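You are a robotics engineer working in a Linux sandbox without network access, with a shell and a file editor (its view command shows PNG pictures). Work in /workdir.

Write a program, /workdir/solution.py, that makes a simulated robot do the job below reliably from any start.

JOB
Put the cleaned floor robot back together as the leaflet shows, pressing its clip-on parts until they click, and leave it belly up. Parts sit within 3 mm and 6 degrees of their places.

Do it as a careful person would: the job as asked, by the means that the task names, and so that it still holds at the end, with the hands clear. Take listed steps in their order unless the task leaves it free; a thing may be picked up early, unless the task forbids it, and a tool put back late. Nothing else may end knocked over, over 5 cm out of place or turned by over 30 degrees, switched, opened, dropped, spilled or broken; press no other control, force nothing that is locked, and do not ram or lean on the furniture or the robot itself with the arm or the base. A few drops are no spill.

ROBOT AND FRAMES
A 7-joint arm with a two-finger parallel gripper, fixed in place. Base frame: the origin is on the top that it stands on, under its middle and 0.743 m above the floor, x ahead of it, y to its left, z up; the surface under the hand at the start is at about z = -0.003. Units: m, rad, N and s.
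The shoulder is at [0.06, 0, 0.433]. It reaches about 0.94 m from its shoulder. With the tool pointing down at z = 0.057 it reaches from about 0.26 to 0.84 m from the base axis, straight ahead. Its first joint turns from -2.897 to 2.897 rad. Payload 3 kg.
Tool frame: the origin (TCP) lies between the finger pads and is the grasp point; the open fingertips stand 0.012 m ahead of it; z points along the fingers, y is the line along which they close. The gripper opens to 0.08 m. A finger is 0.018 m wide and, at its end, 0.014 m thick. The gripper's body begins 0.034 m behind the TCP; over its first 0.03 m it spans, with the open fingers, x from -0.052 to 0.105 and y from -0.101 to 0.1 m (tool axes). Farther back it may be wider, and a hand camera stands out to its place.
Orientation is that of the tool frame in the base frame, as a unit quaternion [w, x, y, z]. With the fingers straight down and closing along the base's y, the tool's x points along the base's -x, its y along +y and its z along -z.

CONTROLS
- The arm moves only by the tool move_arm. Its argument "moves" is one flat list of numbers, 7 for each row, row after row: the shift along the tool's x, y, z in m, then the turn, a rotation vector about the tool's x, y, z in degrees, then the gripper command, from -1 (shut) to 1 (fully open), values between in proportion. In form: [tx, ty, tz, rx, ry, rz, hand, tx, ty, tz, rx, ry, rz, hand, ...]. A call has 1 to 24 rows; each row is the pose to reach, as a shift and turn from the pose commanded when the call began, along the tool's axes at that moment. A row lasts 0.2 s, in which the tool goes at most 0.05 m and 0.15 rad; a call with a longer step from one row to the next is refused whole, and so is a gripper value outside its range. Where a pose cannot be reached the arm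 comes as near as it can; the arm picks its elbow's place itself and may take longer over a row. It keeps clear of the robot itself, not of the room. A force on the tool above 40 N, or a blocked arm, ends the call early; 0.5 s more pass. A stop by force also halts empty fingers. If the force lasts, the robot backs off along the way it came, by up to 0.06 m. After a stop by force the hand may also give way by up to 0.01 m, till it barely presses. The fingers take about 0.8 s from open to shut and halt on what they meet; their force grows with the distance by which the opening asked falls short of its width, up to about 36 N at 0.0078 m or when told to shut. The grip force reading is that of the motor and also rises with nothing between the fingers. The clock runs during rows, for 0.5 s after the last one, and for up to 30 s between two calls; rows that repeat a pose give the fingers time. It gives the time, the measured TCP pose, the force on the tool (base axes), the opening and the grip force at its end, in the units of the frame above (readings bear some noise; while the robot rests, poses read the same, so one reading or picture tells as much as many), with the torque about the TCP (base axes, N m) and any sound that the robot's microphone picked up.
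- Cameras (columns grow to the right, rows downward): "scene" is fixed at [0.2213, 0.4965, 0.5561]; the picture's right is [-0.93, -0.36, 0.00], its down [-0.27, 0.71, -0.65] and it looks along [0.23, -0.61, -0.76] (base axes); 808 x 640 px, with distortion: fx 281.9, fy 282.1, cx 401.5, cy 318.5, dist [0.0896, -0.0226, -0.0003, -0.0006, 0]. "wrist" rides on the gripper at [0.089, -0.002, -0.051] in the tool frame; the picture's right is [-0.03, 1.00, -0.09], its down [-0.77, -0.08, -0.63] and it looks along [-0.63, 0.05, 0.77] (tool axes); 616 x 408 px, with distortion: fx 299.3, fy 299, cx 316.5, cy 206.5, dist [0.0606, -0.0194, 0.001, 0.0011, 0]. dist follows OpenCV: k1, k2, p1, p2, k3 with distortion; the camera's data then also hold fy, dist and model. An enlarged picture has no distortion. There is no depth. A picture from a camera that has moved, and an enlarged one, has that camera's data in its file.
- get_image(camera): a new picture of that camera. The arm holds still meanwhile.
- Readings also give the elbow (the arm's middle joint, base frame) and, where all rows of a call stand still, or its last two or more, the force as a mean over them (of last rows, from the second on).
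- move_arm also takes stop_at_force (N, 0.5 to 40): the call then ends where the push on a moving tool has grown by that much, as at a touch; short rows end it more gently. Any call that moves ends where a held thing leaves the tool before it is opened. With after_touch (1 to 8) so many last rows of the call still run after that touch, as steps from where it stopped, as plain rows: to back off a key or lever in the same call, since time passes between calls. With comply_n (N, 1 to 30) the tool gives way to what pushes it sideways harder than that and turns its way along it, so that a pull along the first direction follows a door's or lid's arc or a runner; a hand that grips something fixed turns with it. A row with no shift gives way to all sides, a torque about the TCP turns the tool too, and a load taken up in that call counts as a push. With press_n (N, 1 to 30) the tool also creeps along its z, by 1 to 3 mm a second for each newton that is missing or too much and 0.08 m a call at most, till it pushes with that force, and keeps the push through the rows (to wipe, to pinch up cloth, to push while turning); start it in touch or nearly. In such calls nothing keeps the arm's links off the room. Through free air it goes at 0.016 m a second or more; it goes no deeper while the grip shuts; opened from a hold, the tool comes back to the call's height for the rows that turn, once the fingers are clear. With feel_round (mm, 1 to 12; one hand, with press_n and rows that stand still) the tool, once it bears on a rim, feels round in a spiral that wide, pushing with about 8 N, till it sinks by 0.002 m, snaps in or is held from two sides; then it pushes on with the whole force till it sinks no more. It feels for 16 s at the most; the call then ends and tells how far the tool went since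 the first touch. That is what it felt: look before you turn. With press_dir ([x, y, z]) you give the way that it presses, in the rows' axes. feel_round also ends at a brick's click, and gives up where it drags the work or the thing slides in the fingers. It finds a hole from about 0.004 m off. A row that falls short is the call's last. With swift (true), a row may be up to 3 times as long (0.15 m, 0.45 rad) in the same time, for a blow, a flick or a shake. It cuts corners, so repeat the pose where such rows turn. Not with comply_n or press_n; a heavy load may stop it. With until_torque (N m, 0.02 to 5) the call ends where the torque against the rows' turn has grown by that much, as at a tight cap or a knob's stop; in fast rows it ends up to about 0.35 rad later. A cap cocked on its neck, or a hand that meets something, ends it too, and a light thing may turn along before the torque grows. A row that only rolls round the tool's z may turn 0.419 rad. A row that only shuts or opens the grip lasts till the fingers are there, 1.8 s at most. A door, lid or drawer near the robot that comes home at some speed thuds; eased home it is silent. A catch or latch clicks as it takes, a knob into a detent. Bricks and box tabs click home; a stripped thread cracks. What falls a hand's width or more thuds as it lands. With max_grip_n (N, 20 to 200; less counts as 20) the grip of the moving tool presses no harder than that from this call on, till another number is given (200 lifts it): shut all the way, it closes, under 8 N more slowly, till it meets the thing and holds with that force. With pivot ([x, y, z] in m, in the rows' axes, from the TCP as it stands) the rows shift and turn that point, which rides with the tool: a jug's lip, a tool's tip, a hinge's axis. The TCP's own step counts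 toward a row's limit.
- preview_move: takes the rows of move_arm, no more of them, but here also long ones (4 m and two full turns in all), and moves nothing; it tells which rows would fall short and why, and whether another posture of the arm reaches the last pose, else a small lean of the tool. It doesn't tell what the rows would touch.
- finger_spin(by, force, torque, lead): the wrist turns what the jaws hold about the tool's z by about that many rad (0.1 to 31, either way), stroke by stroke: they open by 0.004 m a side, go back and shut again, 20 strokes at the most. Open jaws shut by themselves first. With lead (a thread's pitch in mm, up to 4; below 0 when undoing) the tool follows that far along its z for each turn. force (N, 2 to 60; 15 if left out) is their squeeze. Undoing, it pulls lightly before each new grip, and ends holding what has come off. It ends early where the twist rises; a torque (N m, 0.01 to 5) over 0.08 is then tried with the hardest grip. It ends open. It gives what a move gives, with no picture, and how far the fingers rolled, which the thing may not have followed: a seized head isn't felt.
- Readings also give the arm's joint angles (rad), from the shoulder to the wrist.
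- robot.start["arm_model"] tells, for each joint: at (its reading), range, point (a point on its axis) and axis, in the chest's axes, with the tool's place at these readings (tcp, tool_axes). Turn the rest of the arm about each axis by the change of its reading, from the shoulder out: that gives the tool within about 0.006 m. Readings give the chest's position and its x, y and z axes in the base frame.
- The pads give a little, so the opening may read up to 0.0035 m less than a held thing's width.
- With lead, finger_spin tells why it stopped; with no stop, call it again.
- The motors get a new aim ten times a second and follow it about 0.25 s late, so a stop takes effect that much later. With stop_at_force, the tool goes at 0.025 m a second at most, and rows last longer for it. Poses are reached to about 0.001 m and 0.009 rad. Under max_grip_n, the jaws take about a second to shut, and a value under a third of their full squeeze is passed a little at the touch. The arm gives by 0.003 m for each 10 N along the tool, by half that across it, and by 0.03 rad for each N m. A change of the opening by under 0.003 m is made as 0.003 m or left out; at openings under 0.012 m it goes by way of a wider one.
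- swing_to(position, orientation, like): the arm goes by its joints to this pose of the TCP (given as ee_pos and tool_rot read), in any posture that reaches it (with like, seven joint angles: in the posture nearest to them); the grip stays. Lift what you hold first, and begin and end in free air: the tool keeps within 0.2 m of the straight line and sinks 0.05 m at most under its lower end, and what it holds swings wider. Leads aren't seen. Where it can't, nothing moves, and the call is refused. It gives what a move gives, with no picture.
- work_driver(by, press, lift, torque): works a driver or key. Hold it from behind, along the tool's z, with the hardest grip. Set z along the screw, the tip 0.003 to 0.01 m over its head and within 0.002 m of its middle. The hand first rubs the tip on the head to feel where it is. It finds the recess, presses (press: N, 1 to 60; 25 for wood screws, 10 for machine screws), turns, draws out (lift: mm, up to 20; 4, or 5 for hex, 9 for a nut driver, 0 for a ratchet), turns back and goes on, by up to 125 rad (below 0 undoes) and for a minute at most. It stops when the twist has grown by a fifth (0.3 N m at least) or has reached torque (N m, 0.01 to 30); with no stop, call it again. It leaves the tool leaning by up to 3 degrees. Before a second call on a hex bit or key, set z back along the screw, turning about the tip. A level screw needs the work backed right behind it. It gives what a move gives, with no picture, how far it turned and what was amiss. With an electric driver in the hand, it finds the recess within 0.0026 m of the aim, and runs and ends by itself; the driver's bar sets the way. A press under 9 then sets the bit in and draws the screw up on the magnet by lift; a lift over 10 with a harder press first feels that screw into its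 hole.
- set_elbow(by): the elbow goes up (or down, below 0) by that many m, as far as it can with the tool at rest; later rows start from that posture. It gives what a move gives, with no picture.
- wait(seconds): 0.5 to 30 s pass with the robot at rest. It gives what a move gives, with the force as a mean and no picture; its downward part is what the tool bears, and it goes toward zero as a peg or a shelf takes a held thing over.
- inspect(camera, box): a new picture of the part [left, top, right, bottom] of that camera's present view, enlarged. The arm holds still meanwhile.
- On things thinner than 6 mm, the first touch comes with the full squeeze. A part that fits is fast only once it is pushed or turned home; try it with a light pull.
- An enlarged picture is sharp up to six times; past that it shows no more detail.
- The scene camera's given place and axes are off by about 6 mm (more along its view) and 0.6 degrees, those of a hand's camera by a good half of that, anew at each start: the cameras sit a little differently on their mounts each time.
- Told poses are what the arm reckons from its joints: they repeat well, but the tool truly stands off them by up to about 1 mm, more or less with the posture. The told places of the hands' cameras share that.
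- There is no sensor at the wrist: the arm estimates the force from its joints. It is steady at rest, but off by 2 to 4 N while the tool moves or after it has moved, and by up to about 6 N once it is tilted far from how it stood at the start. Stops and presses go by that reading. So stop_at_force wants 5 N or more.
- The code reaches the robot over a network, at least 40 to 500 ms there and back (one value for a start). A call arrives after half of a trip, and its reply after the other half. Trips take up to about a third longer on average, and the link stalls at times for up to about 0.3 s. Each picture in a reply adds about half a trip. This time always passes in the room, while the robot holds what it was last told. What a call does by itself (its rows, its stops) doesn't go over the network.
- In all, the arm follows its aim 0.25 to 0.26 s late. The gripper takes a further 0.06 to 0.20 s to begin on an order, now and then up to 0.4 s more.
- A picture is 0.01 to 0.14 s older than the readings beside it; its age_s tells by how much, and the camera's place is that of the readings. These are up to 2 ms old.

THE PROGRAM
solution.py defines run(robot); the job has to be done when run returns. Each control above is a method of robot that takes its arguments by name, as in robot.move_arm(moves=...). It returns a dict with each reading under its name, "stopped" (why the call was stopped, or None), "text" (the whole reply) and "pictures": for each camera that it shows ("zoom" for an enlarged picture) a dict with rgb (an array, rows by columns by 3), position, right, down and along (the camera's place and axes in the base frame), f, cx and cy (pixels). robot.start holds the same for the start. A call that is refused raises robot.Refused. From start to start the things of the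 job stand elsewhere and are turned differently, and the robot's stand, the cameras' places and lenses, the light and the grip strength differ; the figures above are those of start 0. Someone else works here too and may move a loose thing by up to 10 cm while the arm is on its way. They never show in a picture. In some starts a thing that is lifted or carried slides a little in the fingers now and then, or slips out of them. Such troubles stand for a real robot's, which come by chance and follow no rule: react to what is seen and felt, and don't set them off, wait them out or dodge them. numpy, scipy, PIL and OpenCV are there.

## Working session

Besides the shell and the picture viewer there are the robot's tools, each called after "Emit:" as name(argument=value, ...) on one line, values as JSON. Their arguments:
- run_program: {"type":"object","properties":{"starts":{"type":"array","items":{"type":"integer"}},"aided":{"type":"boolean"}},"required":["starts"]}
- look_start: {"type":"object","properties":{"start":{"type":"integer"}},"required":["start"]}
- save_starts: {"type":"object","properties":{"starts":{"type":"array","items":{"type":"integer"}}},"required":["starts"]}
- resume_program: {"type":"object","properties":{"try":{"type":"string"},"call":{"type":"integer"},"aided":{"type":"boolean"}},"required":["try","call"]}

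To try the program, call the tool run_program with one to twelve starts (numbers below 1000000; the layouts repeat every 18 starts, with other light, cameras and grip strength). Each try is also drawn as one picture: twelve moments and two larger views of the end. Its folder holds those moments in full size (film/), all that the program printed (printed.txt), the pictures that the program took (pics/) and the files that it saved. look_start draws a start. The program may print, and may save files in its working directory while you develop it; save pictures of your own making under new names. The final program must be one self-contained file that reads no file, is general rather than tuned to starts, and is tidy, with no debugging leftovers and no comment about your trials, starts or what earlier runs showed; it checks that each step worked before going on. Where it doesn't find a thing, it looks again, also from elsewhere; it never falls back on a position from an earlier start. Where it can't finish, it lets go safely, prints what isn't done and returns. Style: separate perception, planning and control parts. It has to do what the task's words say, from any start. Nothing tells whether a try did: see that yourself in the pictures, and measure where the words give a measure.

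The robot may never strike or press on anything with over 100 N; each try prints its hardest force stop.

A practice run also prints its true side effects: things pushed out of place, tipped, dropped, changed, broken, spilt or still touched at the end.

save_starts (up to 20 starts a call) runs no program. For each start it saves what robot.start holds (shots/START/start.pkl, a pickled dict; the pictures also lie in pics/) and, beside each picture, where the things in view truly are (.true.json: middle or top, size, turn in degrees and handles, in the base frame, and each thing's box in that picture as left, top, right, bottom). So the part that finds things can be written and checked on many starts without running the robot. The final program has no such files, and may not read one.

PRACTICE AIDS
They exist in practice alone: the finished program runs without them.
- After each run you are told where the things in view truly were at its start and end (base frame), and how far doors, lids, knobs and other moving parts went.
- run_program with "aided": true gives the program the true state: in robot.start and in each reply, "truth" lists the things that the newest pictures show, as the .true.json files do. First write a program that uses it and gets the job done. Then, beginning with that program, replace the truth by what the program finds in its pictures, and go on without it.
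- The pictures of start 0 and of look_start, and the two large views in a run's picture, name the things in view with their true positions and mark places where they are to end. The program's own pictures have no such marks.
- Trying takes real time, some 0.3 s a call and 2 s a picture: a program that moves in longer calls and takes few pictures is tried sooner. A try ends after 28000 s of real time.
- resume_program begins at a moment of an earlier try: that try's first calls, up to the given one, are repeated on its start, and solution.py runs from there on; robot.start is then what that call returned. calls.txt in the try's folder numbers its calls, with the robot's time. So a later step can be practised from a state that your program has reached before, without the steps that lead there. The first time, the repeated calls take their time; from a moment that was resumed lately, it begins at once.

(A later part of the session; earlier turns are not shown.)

```bash
cd /workdir && cat src/f_control.py src/g_job.py
```

```text
# ======================================================================================
# Control: the arm and its camera
# ======================================================================================

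class Trouble(Exception):
    """A step did not work out."""


class Dropped(Trouble):
    """The held part left the fingers."""


class Arm:
    """Moves the tool. `goal` is the pose last commanded, `pose` the one last measured."""
    ROW_TURN = 0.14

    def __init__(self, robot):
        self.robot, self.clicks, self.pops = robot, 0, 0
        self._read(robot.start)
        self.goal, self.opening = self.pose, self.width

    def _read(self, reply):
        w, x, y, z = reply["tool_rot"]
        self.pose = frame(reply["ee_pos"], Rotation.from_quat((x, y, z, w)).as_matrix())
        self.joints, self.force = np.array(reply["joint angles"]), np.array(reply["contact_force"])
        self.width, self.stopped = reply["width"], reply["stopped"]
        heard = str(reply.get("heard"))
        self.clicks += "snap" in heard or "click" in heard
        self.pops += "pop" in heard
        if self.stopped:
            self.goal = self.pose
        if "left the tool" in str(self.stopped):
            raise Dropped("it slipped out of the fingers")

    def swing(self, stance):
        """Goes to a stance by the joints. Returns False if the robot refuses to."""
        x, y, z, w = Rotation.from_matrix(stance.pose[:3, :3]).as_quat().tolist()
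        try:
            self._read(self.robot.swing_to(position=stance.pose[:3, 3].tolist(), orientation=[w, x, y, z],
                                           like=stance.joints.tolist()))
        except self.robot.Refused:
            return False
        if self.stopped:
            raise Trouble(f"a swing was stopped ({self.stopped})")
        self.goal = stance.pose
        return True

    def follow(self, poses, **options):
        """Runs through poses, one row each. Returns whether it got to the end."""
        hand = float(np.clip(2 * self.opening / FULL_OPENING - 1, -1, 1))
        for first in range(0, len(poses), 24):
            batch = poses[first:first + 24]
            steps = [inverse(self.goal) @ pose for pose in batch]
            rows = [[*step[:3, 3], *np.degrees(rotation_vector(step[:3, :3])), hand] for step in steps]
            self._read(self.robot.move_arm(moves=np.ravel(rows).tolist(), **options))
            if self.stopped:
                return False
            self.goal = self.pose if "press_n" in options else batch[-1]
        return True

    def move(self, target, step=0.03, **options):
        """Goes straight to a pose, by rows of at most `step`."""
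        change = inverse(self.goal) @ target
        shift, turn = change[:3, 3], rotation_vector(change[:3, :3])
        count = int(max(np.linalg.norm(shift) / step, np.linalg.norm(turn) / self.ROW_TURN)) + 1
        shares = np.arange(1, count + 1) / count
        return self.follow([self.goal @ frame(shift * share, rotation(turn * share)) for share in shares], **options)

    def set_jaws(self, opening, **options):
        if opening != self.opening:
            self.opening = opening
            self.follow([self.goal] * 2, **options)

    def press(self, force, rows, **options):
        """Pushes straight down with a force."""
        self.follow([self.goal] * rows, press_n=force, press_dir=(-self.goal[2, :3]).tolist(), **options)


class Camera:
    """Takes undistorted, enlarged pictures with the camera on the hand."""

    def __init__(self, robot, arm):
        self.robot, self.arm = robot, arm
        self.lens = robot.start["pictures"]["wrist"]
        self.size = np.array(self.lens["rgb"].shape[1::-1])
        self.in_tool = inverse(arm.pose) @ told_pose(self.lens)
        self.mount = np.eye(4)

    def shoot(self, box):
        picture = self.robot.inspect(camera="wrist", box=[int(edge) for edge in box])["pictures"]["zoom"]
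        hand = [solid.placed(self.arm.pose) for solid in fingers(self.arm.width) + PALM[:2]]
        return View(picture, self.mount, hand)

    def tool_pose(self, view):
        """Where the tool was when a picture was taken."""
        return view.told @ inverse(self.in_tool)

    def pixels(self, points):
        """Where points lie in the camera's own, distorted picture."""
        local = transform(inverse(self.arm.pose @ self.in_tool @ self.mount), points)
        flat = np.clip(local[:, :2] / np.maximum(local[:, 2:], 0.01), -1.3, 1.3)
        square, lens = (flat ** 2).sum(1, keepdims=True), self.lens
        bulge = 1 + lens["dist"][0] * square + lens["dist"][1] * square ** 2
        return flat * bulge * lens["f"] + (lens["cx"], lens["cy"])

    def picture_of(self, points, margin=15, widest=450):
        """Views that between them cover these points, as far as the camera sees them."""
        pixels = self.pixels(points)
        low = np.clip(pixels.min(0) - margin, 0, self.size - 60)
        high = np.clip(pixels.max(0) + margin, low + 60, self.size)
        counts = ((high - low) / self.size * self.size[0] / widest).astype(int) + 1
        columns, rows = (np.linspace(a, b, count + 1) for a, b, count in zip(low, high, counts))
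        return [self.shoot((left, top, right, bottom))
                for top, bottom in zip(rows, rows[1:]) for left, right in zip(columns, columns[1:])]

    def panorama(self):
        """Four overlapping views of all that the camera sees."""
        width, height = self.size
        return [self.shoot((left * width, top * height, (left + 0.55) * width, (top + 0.55) * height))
                for top, left in product((0, 0.35), (0, 0.45))]


class Hand:
    """Takes, carries, presses and sets down parts. `held` is the pose of `load` in the tool frame."""
    FIRM, LIGHT = 29, 3

    def __init__(self, arm, planner):
        self.arm, self.planner, self.world = arm, planner, planner.world
        self.load = self.held = None

    def travel(self, stance):
        """Goes through free air to a stance."""
        if stance is None:
            raise Trouble("a pose is out of reach")
        load = self.load and skin(self.world.solids_of(self.load.kind.shape, self.held), 0.012)
        route = self.planner.route(self.arm.joints, stance, self.arm.width, load, self.load)
        if route is None:
            raise Trouble("there is no clear way")
        while route:
            if self.arm.swing(route[0]):
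                route.pop(0)
            elif np.abs(route[0].joints - self.arm.joints).max() > 0.15:
                log("refused", self.arm.joints, route[0].joints)  # DEV
                route.insert(0, self.planner.stance_at((self.arm.joints + route[0].joints) / 2))
            else:
                raise Trouble("the arm refuses the way")

    def tool_for(self, pose):
        """The tool's pose that brings the load to a pose."""
        return pose @ inverse(self.held)

    def take(self, part, grasp):
        """From just above a part: grips and lifts it."""
        arm, tool = self.arm, part.pose @ grasp.entry
        arm.set_jaws(grasp.opening)
        if not (arm.move(backed_off(tool, 0.03)) and arm.move(tool, 0.005, stop_at_force=9)):
            raise Trouble("the fingers met something")
        arm.set_jaws(0.0)
        log("gripped", arm.width, grasp.width, arm.force)  # DEV
        if not -0.0065 < arm.width - grasp.width < 0.004:
            raise Trouble("the jaws did not shut on it")
        self.load, self.held = part, shifted(inverse(grasp.pose), (inverse(arm.pose) @ tool)[:3, 3] * (1, 0, 1))
        sunk = clearance(part.pose[None, :3, 3] + 0.01 * EZ, self.world.hull()) < 0
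        lift = max(0.0, part.kind.entry - self.world.height_of(part.pose)) * MM if sunk else 0.0
        arm.move(shifted(tool, (0.03 + lift) * EZ), 0.01)

    def release(self, back=Planner.APPROACH):
        arm, self.load = self.arm, None
        arm.set_jaws(min(max(arm.width + 0.007, 0.013), FULL_OPENING))
        arm.move(backed_off(arm.goal, back), 0.012)

    def set_down(self, pose):
        """Lowers the load to a pose till it touches, and lets go."""
        arm, tool = self.arm, self.tool_for(pose)
        self.travel(self.planner.stance(shifted(tool, 0.03 * EZ), tool))
        if arm.move(shifted(tool, 0.004 * EZ), 0.005, stop_at_force=6):
            arm.move(shifted(tool, -0.014 * EZ), 0.0015, stop_at_force=6)
        log("set down", inverse(tool) @ arm.pose, arm.force)  # DEV
        self.load.pose = arm.pose @ self.held
        self.release()

    def press_home(self, **options):
        """Presses till there is a click or the hand sinks no more, then eases off. True on a click."""
        arm, clicks = self.arm, self.arm.clicks
        for _ in range(4):
            before = arm.pose[2, 3]
            arm.press(self.FIRM, 8, **options)
            log("press", arm.pose[2, 3] - before, arm.force)  # DEV
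            if options or arm.clicks > clicks or before - arm.pose[2, 3] < 0.7 * MM:
                break
        arm.press(self.LIGHT, 5)
        return arm.clicks > clicks

    def lower_into(self, seat):
        """From above a seat: lowers the load as far as the fingers can follow. True if it went in."""
        arm, world, kind = self.arm, self.world, self.load.kind
        lowest = deepest(kind, inverse(self.held), arm.width, world.scale)
        inside, all_the_way = max(kind.entry - 5, lowest), lowest < kind.home + 0.7

        def sink_to(height, step, **options):
            return arm.move(self.tool_for(world.in_seat(seat, height)), step, **options)

        def above(height):
            log("  at", world.height_of(arm.pose @ self.held), "for", height, arm.force, inverse(world.in_seat(seat, height)) @ arm.pose @ self.held)  # DEV
            return world.height_of(arm.pose @ self.held) > height + 2

        if not sink_to(kind.entry + 3, 0.005, stop_at_force=10):
            return False
        sink_to(inside, 0.001)
        if inside > kind.home + 2:
            if above(inside) and kind is not ROLLER:
                arm.press(10, 5, feel_round=3)
                arm.press(self.LIGHT, 3)
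                if above(inside):
                    return False
            if world.height_of(arm.pose @ self.held) > lowest + 1:
                arm.move(shifted(arm.goal, (lowest - world.height_of(arm.goal @ self.held)) * MM * world.scale * EZ),
                         0.003, stop_at_force=12)
                above(lowest)  # DEV
        if not all_the_way or self.press_home() or not above(kind.home):
            return True
        return self.press_home(feel_round=3) or not above(kind.home)

    def push(self, part):
        """Presses a part in its seat with the fingertips. Returns the height at which it then sits."""
        arm, world, kind = self.arm, self.world, part.kind
        tool = self.planner.choose_push(part, arm.joints)
        if tool is None:
            raise Trouble("the fingers cannot get at it")
        lowest = world.in_seat(part.seat, kind.home) @ tool
        self.travel(self.planner.stance(backed_off(part.pose @ tool, 0.01), lowest))
        arm.set_jaws(kind.push.width * MM * world.scale)
        if not arm.move(backed_off(lowest, -0.006), 0.003, stop_at_force=7):
            self.press_home()
        height = world.height_of(arm.pose @ inverse(tool))
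        log("pushed", kind.name, height)  # DEV
        arm.move(backed_off(arm.goal, 0.03), 0.015)
        return height


# ======================================================================================
# The job: looking around
# ======================================================================================

class Scout:
    """Takes the camera to where it sees things, and keeps the world up to date."""
    SURE, CONFIRMED, WORTH_A_LOOK = 0.85, 0.68, 0.5
    BESIDE_BODY = ((330, 60), (330, -170), (-330, -170), (-330, 60))
    FARTHER_OUT = ((-350, 280), (-550, -50), (-250, -350), (0, -330), (250, -350), (550, -50), (350, 280))

    def __init__(self, hand, camera):
        self.hand, self.camera = hand, camera
        self.arm, self.planner, self.world = hand.arm, hand.planner, hand.world

    def face(self, points, *how):
        """Takes the camera to a viewpoint of these points. False if there is none."""
        for stance in islice(self.planner.viewpoints(np.atleast_2d(points), *how), 3):
            if self.hand.load or self.planner.route(self.arm.joints, stance, self.arm.width):
                self.hand.travel(stance)
                if not self.hand.load:
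                    self.arm.set_jaws(FULL_OPENING)
                return True
        return False

    def survey(self):
        world = self.world
        self.arm.move(shifted(self.arm.goal, 0.08 * EZ), 0.045)
        self.locate_leaflet(self.locate_body())
        self.calibrate()
        views = self.search(LEAFLET_ORDER)
        outlines = [world.footprint(part.kind.shape, part.pose) for part in world.parts]
        world.bench = cv2.convexHull(np.vstack(outlines + [world.footprint(BODY_HULL, world.body)]))
        chart = Chart(views, world.body, (0.75, 0.5), 4 * MM, world.tall() + world.hull())
        world.heaps = [heap for heap in find_heaps(chart)
                       if -0.25 < cv2.pointPolygonTest(world.bench, heap.pose[:2, 3].tolist(), True) < -0.02]
        log("surveyed", len(world.parts), len(world.heaps))  # DEV

    def locate_body(self):
        for azimuth in (0, -0.9, 0.9, -1.8, 1.8):
            middle = rotation(EZ * azimuth) @ (0.48, 0, 0)
            if self.face(middle, 0.62):
                views = self.camera.panorama()
                fit = find_body(views, middle)
                log("body", fit.support, fit.in_sight, fit.scale)  # DEV
                if fit.support > 0.7:
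                    self.world.body, self.world.scale = fit.pose, fit.scale
                    return views
        raise Trouble("the robot's body is nowhere to be seen")

    def locate_leaflet(self, views):
        world = self.world
        for aside in (0, -250, 250):
            if self.face(world.in_body(aside, 280, 120)[:3, 3], 0.52, yaw_of(world.body) + np.pi / 2, (0.5, 0.25, 0)):
                views = views + self.camera.panorama()
                fit = find_leaflet(views, world)
                log("leaflet", fit.support, fit.in_sight, inverse(world.body) @ fit.pose)  # DEV
                world.leaflet = [solid.placed(fit.pose) for solid in LEAFLET.solids if fit.support > 0.4]
                if fit.support > 0.7:
                    return

    def calibrate(self):
        """Fits the body, the kit's scale and the camera's mount to views from far and near."""
        world, views = self.world, []
        deck = world.in_body(0, 0, DECK)
        edges = transform(world.body, BODY.samples[::10, :3] * world.scale)
        azimuth = self.planner.kinematics.to_polar(frame(deck[:3, 3], DOWN))[1]
        for aside, turn, slant, away in ((0, 0, 0, 0.46), (0.12, 0, 0, 0.3), (-0.12, 0, 0, 0.3), (0, -1.5, 0.4, 0.19),
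                                         (0, 0, 0.2, 0.19), (0, 1.5, 0.4, 0.19), (0, 3, 0.6, 0.19)):
            if self.face(transform(deck, (aside, 0, 0)), away, azimuth + turn, (slant, 0.2, 0)):
                views += self.camera.picture_of(edges)
        fit = fit_shape(BODY, views, world.body, world.scale, (0.02, 0.02, 0.01, 0.003, 0.003, 0.1),
                        (12, 8, 5, 3, 2, 1.2, 0.8), scale_slack=0.03, calibrate=True)
        log("calibrated", fit.support, fit.scale, self.camera.mount, fit.pose, len(views))  # DEV
        if fit.support < 0.7:
            raise Trouble("the body does not look as it should")
        world.body, world.scale = fit.pose, fit.scale

    def is_free(self, kind, pose):
        world, reach = self.world, 0.6 * kind.shape.solids[0].half[0]
        return clearance(transform(pose, np.outer((-1, 0, 1), reach * EX) + 0.009 * EZ), self.taken) > 0.005

    def search(self, kinds, near=None):
        """Looks for the missing parts of these kinds: near a point, beside the body, then farther out.
        Doubtful sightings get a closer look. Returns the views taken from above."""
        world, seen = self.world, []
        rounds = [[world.in_body(x, y, 0)[:3, 3] for x, y in ring] for ring in (self.BESIDE_BODY, self.FARTHER_OUT)]
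        for targets in ([] if near is None else [[near]]) + rounds:
            doubtful = []
            for target in targets:
                middle = frame((*target[:2], world.body[2, 3] - 0.003))
                if self.face(middle[:3, 3], 0.42, None, (0, 0.25, 0.5)):
                    views = self.camera.panorama()
                    seen += views
                    doubtful += self.spot(kinds, Chart(views, middle, (0.3, 0.3), screens=world.tall() + world.hull()))
            tried = []
            for _, part in sorted(doubtful, key=lambda sighting: -sighting[0]):
                self.taken = world.tall() + world.hull() + world.kit()
                same = [distance(other.pose, part.pose) for other in tried if other.kind is part.kind]
                if world.lacks(part.kind) and len(same) < 4 and min(same, default=1) > 0.03 and self.is_free(part.kind, part.pose):
                    tried.append(replace(part))
                    world.parts.append(part)
                    self.examine(part)
            if not any(world.lacks(kind) for kind in kinds):
                break
        return seen

    def spot(self, kinds, chart):
        """Notes the missing parts that a chart clearly shows, and returns the doubtful sightings."""
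        world, doubtful = self.world, []
        for kind in sorted(filter(world.lacks, kinds), key=lambda kind: kind is DUST_BOX):
            self.taken = world.tall() + world.hull() + world.kit()
            for sureness, pose in sightings(kind, chart, world.scale, self.is_free):
                if sureness > self.SURE and self.is_free(kind, pose):
                    log("spotted", kind.name, sureness, off(kind, pose))  # DEV
                    world.parts.append(Part(kind, pose))
                    self.taken += world.solids_of(kind.shape, pose)
                elif sureness > self.WORTH_A_LOOK:
                    doubtful.append((sureness, Part(kind, pose)))
                if not world.lacks(kind):
                    break
        return doubtful

    def examine(self, part):
        """Measures a loose part from close by and returns the views. Forgets the part if it is not there."""
        world, kind = self.world, part.kind
        corners, screens = world.corners_of(kind.shape, part.pose), world.tall() + world.hull() + world.kit(part)
        if self.face(corners):
            views = self.camera.picture_of(corners, 30)
            chart = Chart(views, frame(part.pose[:3, 3]), (0.13, 0.13), 1.5 * MM, screens)
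            guesses = [part.pose] + chart.candidates(kind.shape, world.scale, (0, kind.period), 3)
            fits = [fit_resting(kind, views, guess, world.scale, world.body[2, 3], screens) for guess in guesses]
            fit = max(fits, key=lambda fit: merit(kind, fit, views) - 2 * distance(fit.pose, part.pose))
            log("examined", kind.name, merit(kind, fit, views), fit.support, fit.in_sight, off(kind, fit.pose), show=fit)  # DEV
            if merit(kind, fit, views) > self.CONFIRMED:
                backwards = kind is ROLLER and chevron_side(fit.pose, world.scale, views) < 0
                part.pose = fit.pose @ frame(yaw=np.pi * backwards)
                return views
        world.parts.remove(part)
        return None

    def confirm(self, part, earlier):
        """Checks that a part is still where it was in earlier views, and refines its pose."""
        world, kind = self.world, part.kind
        screens = world.hull() + world.kit(part)
        views = self.camera.picture_of(world.corners_of(kind.shape, part.pose))
        fit = fit_resting(kind, earlier + views, part.pose, world.scale, world.body[2, 3], screens)
        now = judge(kind.shape, views, fit.pose, world.scale, screens)
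        log("confirm", fit.support, now.support, now.in_sight, off(kind, fit.pose), show=fit)  # DEV
        if now.matches and now.support < 0.55:
            raise Trouble("it has moved")
        part.pose = fit.pose

    def measure_hold(self, views=None):
        """Measures how the load lies in the fingers."""
        hand, shape = self.hand, self.hand.load.kind.shape
        views = views or self.camera.picture_of(self.world.corners_of(shape, self.arm.pose @ hand.held), 25)
        tool = self.camera.tool_pose(views[-1])
        fit = fit_held(shape, views, tool, hand.held, self.world.scale)
        log("in hand", fit.support, fit.in_sight, inverse(tool) @ fit.pose @ inverse(hand.held), off(hand.load.kind, fit.pose), show=fit)  # DEV
        if fit.support < 0.55:
            raise Trouble("it lies askew in the fingers")
        hand.held = inverse(tool) @ fit.pose

    def sight(self, seat):
        """Measures the load and the body in the same pictures."""
        world, hand, shape = self.world, self.hand, self.hand.load.kind.shape
        rim = world.in_seat(seat, DECK)
        views = self.camera.picture_of(np.vstack([world.corners_of(shape, pose) for pose in (self.arm.pose @ hand.held, rim)]), 90)
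        self.measure_hold(views)
        screens = world.kit(hand.load) + world.solids_of(shape, self.arm.pose @ hand.held)
        fit = fit_shape(BODY, views, world.body, world.scale, UNMOVED, (3, 1.5, 0.8), screens, pivot=rim)
        log("body", fit.support, fit.in_sight, inverse(world.body) @ fit.pose, len(views), show=fit)  # DEV
        if fit.support < 0.65:
            raise Trouble("the body has moved")
        world.move_body(fit.pose)

    def relocate_body(self):
        """Measures the body anew from above, wherever it may have been pushed."""
        world, views = self.world, []
        edges = transform(world.body, BODY.samples[::10, :3] * world.scale)
        for aside in (-70, 70):
            if self.face(world.in_body(aside, 0, DECK)[:3, 3], 0.36, None, (0, 0.25)):
                views += self.camera.picture_of(edges, 40)
        guesses = Chart(views, world.body, (0.3, 0.3)).candidates(BODY, world.scale, (-0.6, 0.6), 2)
        seated = world.kit(*(part for part in world.parts if not part.seat))
        fits = [fit_shape(BODY, views, guess, world.scale, (0.02, 0.02, *UNMOVED[2:5], 0.1), (6, 4, 2, 1),
                          [solid.placed(guess @ inverse(world.body)) for solid in seated]) for guess in [world.body] + guesses]
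        fit = max(fits, key=lambda fit: fit.support)
        log("relocated", fit.support, inverse(world.body) @ fit.pose, show=fit)  # DEV
        if fit.support > 0.65:
            world.move_body(fit.pose)


# ======================================================================================
# The job: assembly
# ======================================================================================

class Job:
    ATTEMPTS = 8

    def __init__(self, robot):
        self.world, self.arm = World(), Arm(robot)
        self.camera = Camera(robot, self.arm)
        self.planner = Planner(robot.start, self.world, self.camera.in_tool)
        self.hand = Hand(self.arm, self.planner)
        self.scout = Scout(self.hand, self.camera)
        self.lost_at = None

    def find(self, kind):
        """A loose part of a kind, freshly measured, with the views of it."""
        for _ in range(3):
            if self.world.lacks(kind):
                self.scout.search([kind], self.lost_at)
            for part in self.world.loose(kind)[:1]:
                self.lost_at = part.pose[:3, 3]
                views = self.scout.examine(part)
                if views:
                    return part, views
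        raise Trouble("it is nowhere to be seen")

    def pick(self, part, grasp, views):
        tool = part.pose @ grasp.entry
        log("grasp", part.kind.name, grasp.cost, grasp.crowding, grasp.seats, grasp.width, grasp.opening)  # DEV
        self.hand.travel(self.planner.stance(backed_off(tool, self.planner.APPROACH), tool))
        self.scout.confirm(part, views)
        self.hand.take(part, grasp)
        self.scout.measure_hold()

    def resting_place(self, part, grasp, away_from):
        """A pose on the bench, on a bare spot if there is one, from which a part is easy to take."""
        half = np.abs(self.world.corners_of(part.kind.shape, np.eye(4))[:, :2]).max(0) + 0.006
        views, spare = [], None
        for pose in self.planner.free_places(part, away_from):
            bare = is_bare(views, pose, half)
            if (bare or (bare is None and len(views) < 5)) and self.planner.allows_regrasp(part, grasp, pose):
                spare = pose if spare is None else spare
                if bare is None and self.scout.face(pose[:3, 3], 0.36, None, (0, 0.25)):
                    views.append(self.camera.shoot((0, 0, *self.camera.size)))
                if is_bare(views, pose, half):
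                    return pose
        if spare is None:
            raise Trouble("there is no place to take it anew")
        return spare

    def shift(self, part, grasp, views, away_from=None):
        """Moves a part to a handier place."""
        if grasp is None:
            raise Trouble("no grasp reaches it")
        place = self.resting_place(part, grasp, away_from)
        log("rest", place)  # DEV
        self.pick(part, grasp, views)
        self.hand.set_down(place)

    def insert(self, part):
        """Brings the held part into its seat and presses it home."""
        world, hand, arm, kind = self.world, self.hand, self.arm, part.kind
        seat, clicks = self.planner.choose_seat(part, inverse(hand.held)), arm.clicks
        if seat is None:
            raise Trouble("its seat is out of reach in this grasp")
        for _ in range(3):
            hand.travel(self.planner.stance(*(hand.tool_for(world.in_seat(seat, z)) for z in (kind.entry + HOVER, kind.home))))
            self.scout.sight(seat)
            if hand.lower_into(seat):
                break
            arm.move(shifted(arm.goal, HOVER * MM * EZ), 0.01)
        else:
            raise Trouble("it does not go in")
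        part.pose, part.seat = world.in_seat(seat, world.height_of(arm.pose @ hand.held)), seat
        log("release at", world.height_of(part.pose), arm.clicks - clicks)  # DEV
        hand.release(0.03)
        height = kind.home if arm.clicks > clicks else hand.push(part)
        log("SEATED", kind.name, height, arm.clicks - clicks, off(kind, world.in_seat(seat, kind.home)))  # DEV
        if arm.clicks == clicks and (kind.clicks or abs(height - kind.home) > 2.5):
            log("NOT HOME")  # DEV
        part.pose = world.in_seat(seat, kind.home)

    def advance(self, kind):
        """One step toward seating a part of a kind: clears the way, fetches it or puts it in."""
        part, views = self.find(kind)
        grasp = self.planner.choose_grasp(part, part.pose)
        blocker = self.planner.blocker(part, grasp)
        if blocker:
            views = self.scout.examine(blocker)
            if views:
                self.shift(blocker, self.planner.choose_grasp(blocker, blocker.pose), views, part)
        elif grasp and grasp.seats:
            self.pick(part, grasp, views)
            self.insert(part)
        else:
            self.shift(part, grasp, views)

    def recover(self, trouble):
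        """Puts back what is still held, gets clear and checks where the body is."""
        hand, arm = self.hand, self.arm
        if hand.load and not isinstance(trouble, Dropped):
            with suppress(Trouble):
                hand.set_down(hand.load.pose)
        if hand.load:
            self.world.parts.remove(hand.load)
            self.lost_at = arm.pose[:3, 3]
        with suppress(Trouble):
            hand.release(0.03)
            self.scout.relocate_body()

    def run(self):
        if not self.world.parts:
            self.scout.survey()
        for kind in LEAFLET_ORDER:
            for _ in range(self.ATTEMPTS * len(kind.seats)):
                if not self.world.free_seats(kind):
                    break
                checkpoint(self)  # DEV
                try:
                    self.advance(kind)
                except Trouble as trouble:
                    log("TROUBLE", kind.name, trouble)  # DEV
                    self.recover(trouble)


def run(robot):
    Job(robot).run()
```

```bash
cd /workdir && cat src/e_planning.py
```

```text
# ======================================================================================
# Planning: reach, clearance, routes, viewpoints and grasps
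# ======================================================================================

FULL_OPENING = 0.08
TIP_AHEAD = 12 * MM
HOVER = 28.0
DOWN = np.diag([-1.0, 1.0, -1.0])
PALM = [block((-22, 22), (-102, 102), (-50, -34)), block((-33, 33), (-102, 102), (-110, -50)),
        block((-53, -30), (-18, 18), (-88, -46)), block((72, 112), (-20, 20), (-88, -44)),
        block((30, 90), (-14, 14), (-115, -75)),
        Solid(frame((0, 0, -0.16)), np.array([0.055, 0.055, 0.05]), True)]


def fingers(opening):
    """The fingers in the tool frame: each is a tip and a shank that slants outward."""
    solids = []
    for side in (-1, 1):
        pad = frame((0, side * opening / 2, 0))
        shank = frame(np.array([0, side * 13.5, -21]) * MM, rotation(EX * side * 0.5))
        solids += [block((-9, 9), (0, side * 14.5), (-9, 12)).placed(pad),
                   Solid(pad @ shank, np.array([10, 7.5, 16]) * MM)]
    return solids


def skin(solids, spacing):
    """Points spread over the surfaces of solids."""
    points = []
    for solid in solids:
        ticks = [np.linspace(-1, 1, int(2 * half / spacing) + 2) for half in solid.half]
        grid = np.stack(np.meshgrid(*ticks), -1).reshape(-1, 3)
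        grid = grid[np.abs(grid).max(1) == 1]
        if solid.cylinder:
            grid[:, :2] = unit(grid[:, :2]) * np.abs(grid[:, :2]).max(1, keepdims=True)
        points.append(transform(solid.pose, grid * solid.half))
    return np.vstack(points)


def clearance(points, obstacles, enough=0.03):
    """The least distance of points from obstacles, as far as it is under `enough`."""
    middle = points.mean(0)
    radius = np.linalg.norm(points - middle, axis=1).max()
    for solid in obstacles:
        if solid.distance_from(middle) < radius + enough:
            enough = min(enough, solid.gap(points).min())
    return enough


PALM_SKIN = skin(PALM, 0.014)


@lru_cache(maxsize=None)
def finger_skin(opening):
    return skin(fingers(opening), 0.005)


class Kinematics:
    """Joint angles for poses of the tool, from the robot's own arm model. Besides the plain,
    elbow-up posture there are two with the wrist turned over, which reach close to the base."""
    PLAIN, POSTURES = 0.0, (0.0, 2.6, -2.6)
    EASE = np.array([1, 1, 0.5, 1, 0.3, 1, 1])

    def __init__(self, start):
        model = start["arm_model"]
        chest = frame(start["chest position"], np.array(start["chest axes"]).T)
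        self.at = np.array(model["at"])
        self.points, self.axes = transform(chest, model["point"]), unit(model["axis"]) @ chest[:3, :3].T
        self.tool = chest @ frame(model["tcp"], np.array(model["tool_axes"]).T)
        self.shoulder = self.points[0] * (1, 1, 0)
        self.low, self.high = (np.array(model["range"]) + (0.1, -0.1)).T
        self.low[3] = 0.62
        self.middle_roll = -(self.low[6] + self.high[6]) / 2

    def chain(self, joints):
        """The tool's pose, and a point and the axis of every joint."""
        turn, shift, points, axes = np.eye(3), np.zeros(3), [], []
        for point, axis, angle in zip(self.points, self.axes, joints - self.at):
            points.append(turn @ point + shift)
            axes.append(turn @ axis)
            turn = turn @ rotation(axis * angle)
            shift = points[-1] - turn @ point
        return frame(shift, turn) @ self.tool, np.array(points), np.array(axes)

    def solve(self, pose, posture=PLAIN):
        """Joint angles for a pose, or None if it is out of easy reach in that posture."""
        radius, azimuth, *_, roll = self.to_polar(pose)
        if posture and radius > 0.45:
            return None
        low, high = self.low.copy(), self.high.copy()
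        play = 0.2 if posture else 0.8
        low[4], high[4] = posture - play, posture + play
        if posture:
            radius, roll = radius + 0.17, self.middle_roll + wrap(roll + posture - self.middle_roll)
        joints = np.array([azimuth, 1.6 * radius - 0.2, 0, 3.4 - 2.5 * radius, posture, 0.5 * (not posture), -roll])
        miss = np.inf
        for count in range(20):
            joints = np.clip(joints, low, high)
            tool, points, axes = self.chain(joints)
            error = np.r_[pose[:3, 3] - tool[:3, 3], 0.3 * rotation_vector(pose[:3, :3] @ tool[:3, :3].T)]
            before, miss = miss, np.linalg.norm(error)
            if miss < MM:
                return joints
            if count > 4 and miss > 0.9 * before:
                break
            jacobian = np.r_[np.cross(axes, tool[:3, 3] - points).T, 0.3 * axes.T] * self.EASE
            step = self.EASE * (jacobian.T @ np.linalg.solve(jacobian @ jacobian.T + 1e-4 * np.eye(6), error))
            joints = joints + step * min(1, 0.5 / np.abs(step).max())
        return None

    def forearm(self, joints):
        """Points along the middle of the links from the elbow to the hand."""
        points = self.chain(joints)[1]
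        return np.vstack([np.linspace(points[3], points[5], 8), points[6] + 0.5 * (points[5] - points[6])])

    def to_polar(self, pose):
        """The tool's radius, azimuth and height, its lean (two values) and its roll."""
        x, y, z = pose[:3, 3] - self.shoulder
        azimuth = np.arctan2(y, x)
        axes = rotation(-EZ * azimuth) @ pose[:3, :3]
        lean = swing(-EZ, axes[:, 2])
        roll = yaw_of(rotation(-lean) @ axes @ DOWN)
        return np.array([np.hypot(x, y), azimuth, z, *lean[:2], self.middle_roll + wrap(roll - self.middle_roll)])

    def from_polar(self, polar):
        radius, azimuth, z, *lean, roll = polar
        turn = rotation(EZ * azimuth)
        return frame(self.shoulder + turn @ (radius, 0, z), turn @ rotation((*lean, 0)) @ rotation(EZ * roll) @ DOWN)


@dataclass(eq=False)
class Grasp:
    """The tool's pose in the part's frame, before the jaws shut (`entry`) and once they have drawn
    the part between them (`pose`), with the width held and the opening on the way in."""
    entry: np.ndarray
    pose: np.ndarray
    width: float
    opening: float
    seats: bool
    cost: float
    crowding: float = 0.0


def tool_on_part(grip, scale, place=(0, 0), turn=0.0, pitch=0.0):
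    lowest = TIP_AHEAD * np.cos(pitch) + 9 * MM * abs(np.sin(pitch))
    axes = rotation(EZ * (grip.closing + turn - np.pi / 2)) @ DOWN @ rotation(EY * pitch)
    return frame(np.array([*place, grip.tip]) * MM * scale + lowest * EZ, axes)


@lru_cache(maxsize=None)
def grasps_of(kind, scale):
    """All grasps of a kind of part, the plainest first. To reach farther or to keep clear of things,
    the hand may be pitched, come down off centre, or lean round the roller's axle."""
    grasps, axle = [], frame(ROLLER_AXLE * MM * scale * EZ)
    dodges = [(aside, 0) for aside in (0, 0.008, -0.008, 0.016, -0.016)]
    dodges += [(0, lean) for lean in (0.15, -0.15, 0.3, -0.3, 0.42, -0.42) if kind is ROLLER]
    for rank, grip in enumerate(kind.grips):
        width = grip.width * MM * scale
        for place, turn, pitch, (aside, lean) in product(grip.places, (0, np.pi), np.radians(range(-50, 51, 10)), dodges):
            pose = tool_on_part(grip, scale, place, turn, pitch)
            entry = axle @ frame(axes=rotation(EX * lean)) @ inverse(axle) @ pose @ frame(aside * EY)
            seats = grip.seats and pitch == 0
            cost = 0.1 * min(rank, 1) + (not seats) * (1 + 0.005 * np.hypot(*place)) + abs(pitch) + 2 * abs(lean) + 50 * abs(aside)
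            if width + 2 * abs(aside) < FULL_OPENING - 0.003:
                grasps.append(Grasp(entry, pose, width, width + 2 * abs(aside), seats, cost))
    return sorted(grasps, key=lambda grasp: grasp.cost)


def deepest(kind, tool, width, scale):
    """The height to which a part can be lowered into its seat with the tool at this pose on it."""
    tips = transform(tool, finger_skin(round(width, 3))) / scale / MM
    inside_dust_box = kind is MESH and np.abs(tips[:, 1]).max() < 19
    return kind.home if inside_dust_box else max(kind.home, kind.floor + 1.2 - tips[:, 2].min())


def steps_between(corners, longest):
    """Joint angles along straight legs, no further apart than `longest`, without the first."""
    for start, end in zip(corners, corners[1:]):
        if np.abs(end - start).max() > 0.01:
            yield from np.linspace(start, end, int((np.abs(end - start) / longest).max()) + 2)[1:]


def backed_off(pose, length):
    return shifted(pose, -length * pose[:3, 2])


@dataclass
class Stance:
    """A pose of the tool with the joint angles by which to reach it."""
    pose: np.ndarray
    joints: np.ndarray


class Planner:
    APPROACH = 0.045
    FOREARM_RADIUS = 0.065

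    def __init__(self, start, world, camera_in_tool):
        self.kinematics, self.world, self.camera_in_tool = Kinematics(start), world, camera_in_tool

    def obstacles(self, *without, ground=-np.inf):
        """All solids but those of some parts. `ground` is the bench's height, which is the table's or the mat's."""
        world, mat = self.world, self.world.body[2, 3]
        bench = Solid(frame((0, 0, np.clip(ground, mat - MAT * MM, mat) - 0.5)), np.array([2, 2, 0.5]))
        return world.tall() + world.heaps + world.hull() + world.kit(*without) + [bench]

    def forearm_clearance(self, joints):
        return clearance(self.kinematics.forearm(joints), self.world.tall(), 0.1) - self.FOREARM_RADIUS

    def stance(self, *poses, postures=Kinematics.POSTURES):
        """A stance at the first pose from which the others are within reach too, or None."""
        for posture in postures:
            for pose in poses[::-1]:
                joints = self.kinematics.solve(pose, posture)
                if joints is None or self.forearm_clearance(joints) < 0:
                    break
            else:
                return Stance(poses[0], joints)
        return None

    def stance_at(self, joints):
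        return Stance(self.kinematics.chain(joints)[0], joints)

    def detours(self, start, goal):
        """Lists of joint angles to pass on the way, from none to a high arc near the base."""
        kinematics = self.kinematics
        yield []
        ends = [kinematics.to_polar(kinematics.chain(joints)[0]) for joints in (start, goal)]
        postures = [min(kinematics.POSTURES, key=lambda p: abs(p - joints[4])) for joints in (start, goal)]
        for height in max(end[2] for end in ends) + np.arange(0, 0.36, 0.03):
            raised = [kinematics.solve(kinematics.from_polar(np.r_[end[:2], min(height, 0.2 if p else 1), end[3:]]), p)
                      for end, p in zip(ends, postures)]
            yield from ([raised[0]], [raised[1]], raised)
            for outermost in (0.7, 0.4):
                upright = [kinematics.solve(kinematics.from_polar(
                    (np.clip(end[0], 0.36, outermost), end[1], height, 0, 0, np.clip(end[5], -1.9, 3.4)))) for end in ends]
                yield from (upright, [raised[0], *upright], [*upright, raised[1]], [raised[0], *upright, raised[1]])

    def route(self, start, goal, opening, load=None, without=None):
        """Stances that lead from the joint angles `start` to the stance `goal`, as low as is clear
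        for the hand and for the points of its load. None if there is no clear way."""
        obstacles = self.obstacles(without)
        points = np.vstack([PALM_SKIN, finger_skin(round(opening, 3))[::3]] + ([] if load is None else [load]))

        def room(joints):
            hand = transform(self.kinematics.chain(joints)[0], points)
            return min(clearance(hand, obstacles), self.forearm_clearance(joints) + 0.01)

        wanted = min(room(start), room(goal.joints))
        wanted -= 0.3 * abs(wanted) + MM
        best, most = None, min(0.0, wanted)
        for vias in self.detours(start, goal.joints):
            if any(via is None for via in vias):
                continue
            corners, least = [start, *vias, goal.joints], np.inf
            for joints in steps_between(corners, np.array([0.06, 0.04, 0.06, 0.06, 0.15, 0.1, 0.2])):
                least = min(least, room(joints))
                if least < most:
                    break
            else:
                best, most = corners, least
                if least >= wanted:
                    break
        if best is None:
            return None
        stops = list(steps_between(best, np.array([1.2, 1.2, 2, 2, 7, 2, 7])))[:-1]
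        return [self.stance_at(joints) for joints in stops] + [goal]

    def aim(self, target, heading, slant, away):
        """The tool's pose that has the camera look at a target, `slant` off the vertical."""
        axes = rotation(EZ * heading) @ rotation(-EY * slant) @ np.c_[EY, EX, -EZ]
        return frame(target - away * axes[:, 2], axes @ rotation(-EX * 0.12)) @ inverse(self.camera_in_tool)

    def viewpoints(self, points, away=0.22, heading=None, slants=(0.25, 0.5, 0, 0.75)):
        """Clear stances from which the camera sees all these points, if possible along `heading`."""
        target, obstacles = points.mean(0), self.obstacles()
        if heading is None:
            heading = self.kinematics.to_polar(frame(target, DOWN))[1]
        hand = np.vstack([PALM_SKIN, finger_skin(FULL_OPENING)])
        for farther, slant, turn in product((0, 0.08, 0.2), slants, (0, 0.8, -0.8, 1.5, -1.5, 2.3, -2.3, 3.1)):
            pose = self.aim(target, heading + turn, slant, away + farther)
            eye = (pose @ self.camera_in_tool)[:3, 3]
            if any(solid.hides(points, eye).any() for solid in self.world.tall()):
                continue
            stance = self.stance(pose)
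            lowest = transform(pose, hand)[:, 2].min() - self.world.body[2, 3]
            if stance and lowest > 0.08 and clearance(transform(pose, hand), obstacles) > 0.025:
                yield stance

    def crowding(self, pose, opening, obstacles):
        """A cost for how near the hand comes to things on its straight way to a pose."""
        way = [backed_off(pose, length) for length in np.linspace(0, self.APPROACH, 4)]
        palm = clearance(np.vstack([transform(step, PALM_SKIN) for step in way[::3]]), obstacles, 0.012)
        tips = clearance(np.vstack([transform(step, finger_skin(opening)) for step in way]), obstacles, 0.004)
        return 2 * (1 - palm / 0.012) ** 2 + (1 - tips / 0.004) ** 2

    def choose_grasp(self, part, pose, dearest=7.0, without=()):
        """The best grasp of a part that lies at a pose, or None."""
        obstacles = [solid for solid in self.obstacles(part, *without, ground=pose[2, 3]) if solid.distance_from(pose[:3, 3]) < 0.3]
        best = None
        for grasp in grasps_of(part.kind, self.world.scale):
            tool = pose @ grasp.entry
            stance = grasp.cost < dearest and tool[2, 2] < -0.5 and self.stance(backed_off(tool, self.APPROACH), tool)
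            if not stance:
                continue
            cost = grasp.cost + 0.03 * abs(stance.joints[6]) + 0.05 * abs(stance.joints[4])
            for spare, unease in ((0.016, 0), (0.009, 0.15), (0.005, 0.4)):
                opening = round(min(grasp.opening + spare, FULL_OPENING), 3)
                crowding = self.crowding(tool, opening, obstacles)
                if cost + unease + crowding < dearest and (not grasp.seats or self.choose_seat(part, grasp.pose)):
                    dearest = cost + unease + crowding
                    best = replace(grasp, opening=opening, cost=dearest, crowding=crowding)
        return best

    def blocker(self, part, grasp):
        """The loose part, if any, that has to make way before the hand can get at this one."""
        if grasp and grasp.crowding < 1.4:
            return None
        others = [other for other in self.world.parts if other is not part and not other.seat]
        eased = others and self.choose_grasp(part, part.pose, grasp.cost - 0.8 if grasp else 7, others)
        if not eased:
            return None
        return max(others, key=lambda other: self.crowding(part.pose @ eased.entry, eased.opening,
                                                           self.world.solids_of(other.kind.shape, other.pose)))

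    def choose_seat(self, part, tool):
        """The free seat (x, y, turn) that is easiest to fill with the tool at this pose on a part."""
        kind, obstacles = part.kind, self.obstacles(part)
        best, least = None, np.inf
        turns = [0] if kind is ROLLER else np.arange(0, 6.28, kind.period)
        for (x, y, yaw), turn in product(self.world.free_seats(kind), turns):
            above, lowest = (self.world.in_body(x, y, z, yaw + turn) @ tool for z in (kind.entry + HOVER, kind.home))
            stance = self.stance(above, lowest)
            room = clearance(transform(lowest, PALM_SKIN), obstacles, 0.02)
            if stance and room > 0.004:
                cost = 0.1 * abs(stance.joints[4]) + 0.05 * abs(stance.joints[6]) - 30 * room + distance(above, part.pose)
                if cost < least:
                    best, least = (x, y, yaw + turn), cost
        return best

    def choose_push(self, part, joints):
        """The tool's pose on a part in its seat from which to press it, nearest to these joint angles."""
        push, obstacles, options = part.kind.push, self.obstacles(part), []
        for turn in np.arange(0, 6.28, np.pi if push.width else np.pi / 4):
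            tool = tool_on_part(push, self.world.scale, turn=turn)
            lowest = self.world.in_seat(part.seat, part.kind.home) @ tool
            stance = self.stance(backed_off(part.pose @ tool, 0.01), lowest)
            if stance:
                crowding = self.crowding(backed_off(lowest, 0.002), round(push.width * MM, 3), obstacles)
                options.append((3 * crowding + np.abs(stance.joints - joints).sum(), tool))
        return min(options, key=lambda option: option[0], default=(0, None))[1]

    def free_places(self, part, away_from=None):
        """Poses on the bench, the nearest first, at which a part would lie clear of all else."""
        world, obstacles = self.world, self.obstacles(part)[:-1]
        points = skin(world.solids_of(part.kind.shape, np.eye(4)), 0.02)
        grid = [frame((x, y, world.body[2, 3])) for x, y in product(np.arange(-0.9, 0.9, 0.025), repeat=2)
                if cv2.pointPolygonTest(world.bench, (x, y), True) > 0.02
                and 0.3 < np.hypot(*((x, y) - self.kinematics.shoulder[:2])) < 0.72]
        if away_from:
            grid = [place for place in grid if distance(place, away_from.pose) > 0.25]
        for place in sorted(grid, key=lambda place: distance(place, part.pose)):
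            for turn in (0, 0.5, -0.5, 1, -1, 1.57, -1.57) if clearance(place[None, :3, 3], obstacles) > 0.025 else ():
                pose = place @ frame(yaw=yaw_of(part.pose) + turn)
                if clearance(transform(pose, points), obstacles) > 0.018:
                    yield pose

    def allows_regrasp(self, part, grasp, pose):
        """Whether a part held so can be set down at a pose, and from there be taken to its seat."""
        tool = pose @ grasp.pose
        return bool(self.stance(shifted(tool, 0.03 * EZ), tool, backed_off(tool, self.APPROACH))
                    and self.crowding(tool, round(grasp.width + 0.008, 3), self.obstacles(part)) < 0.3
                    and self.choose_grasp(part, pose, 0.7))
```

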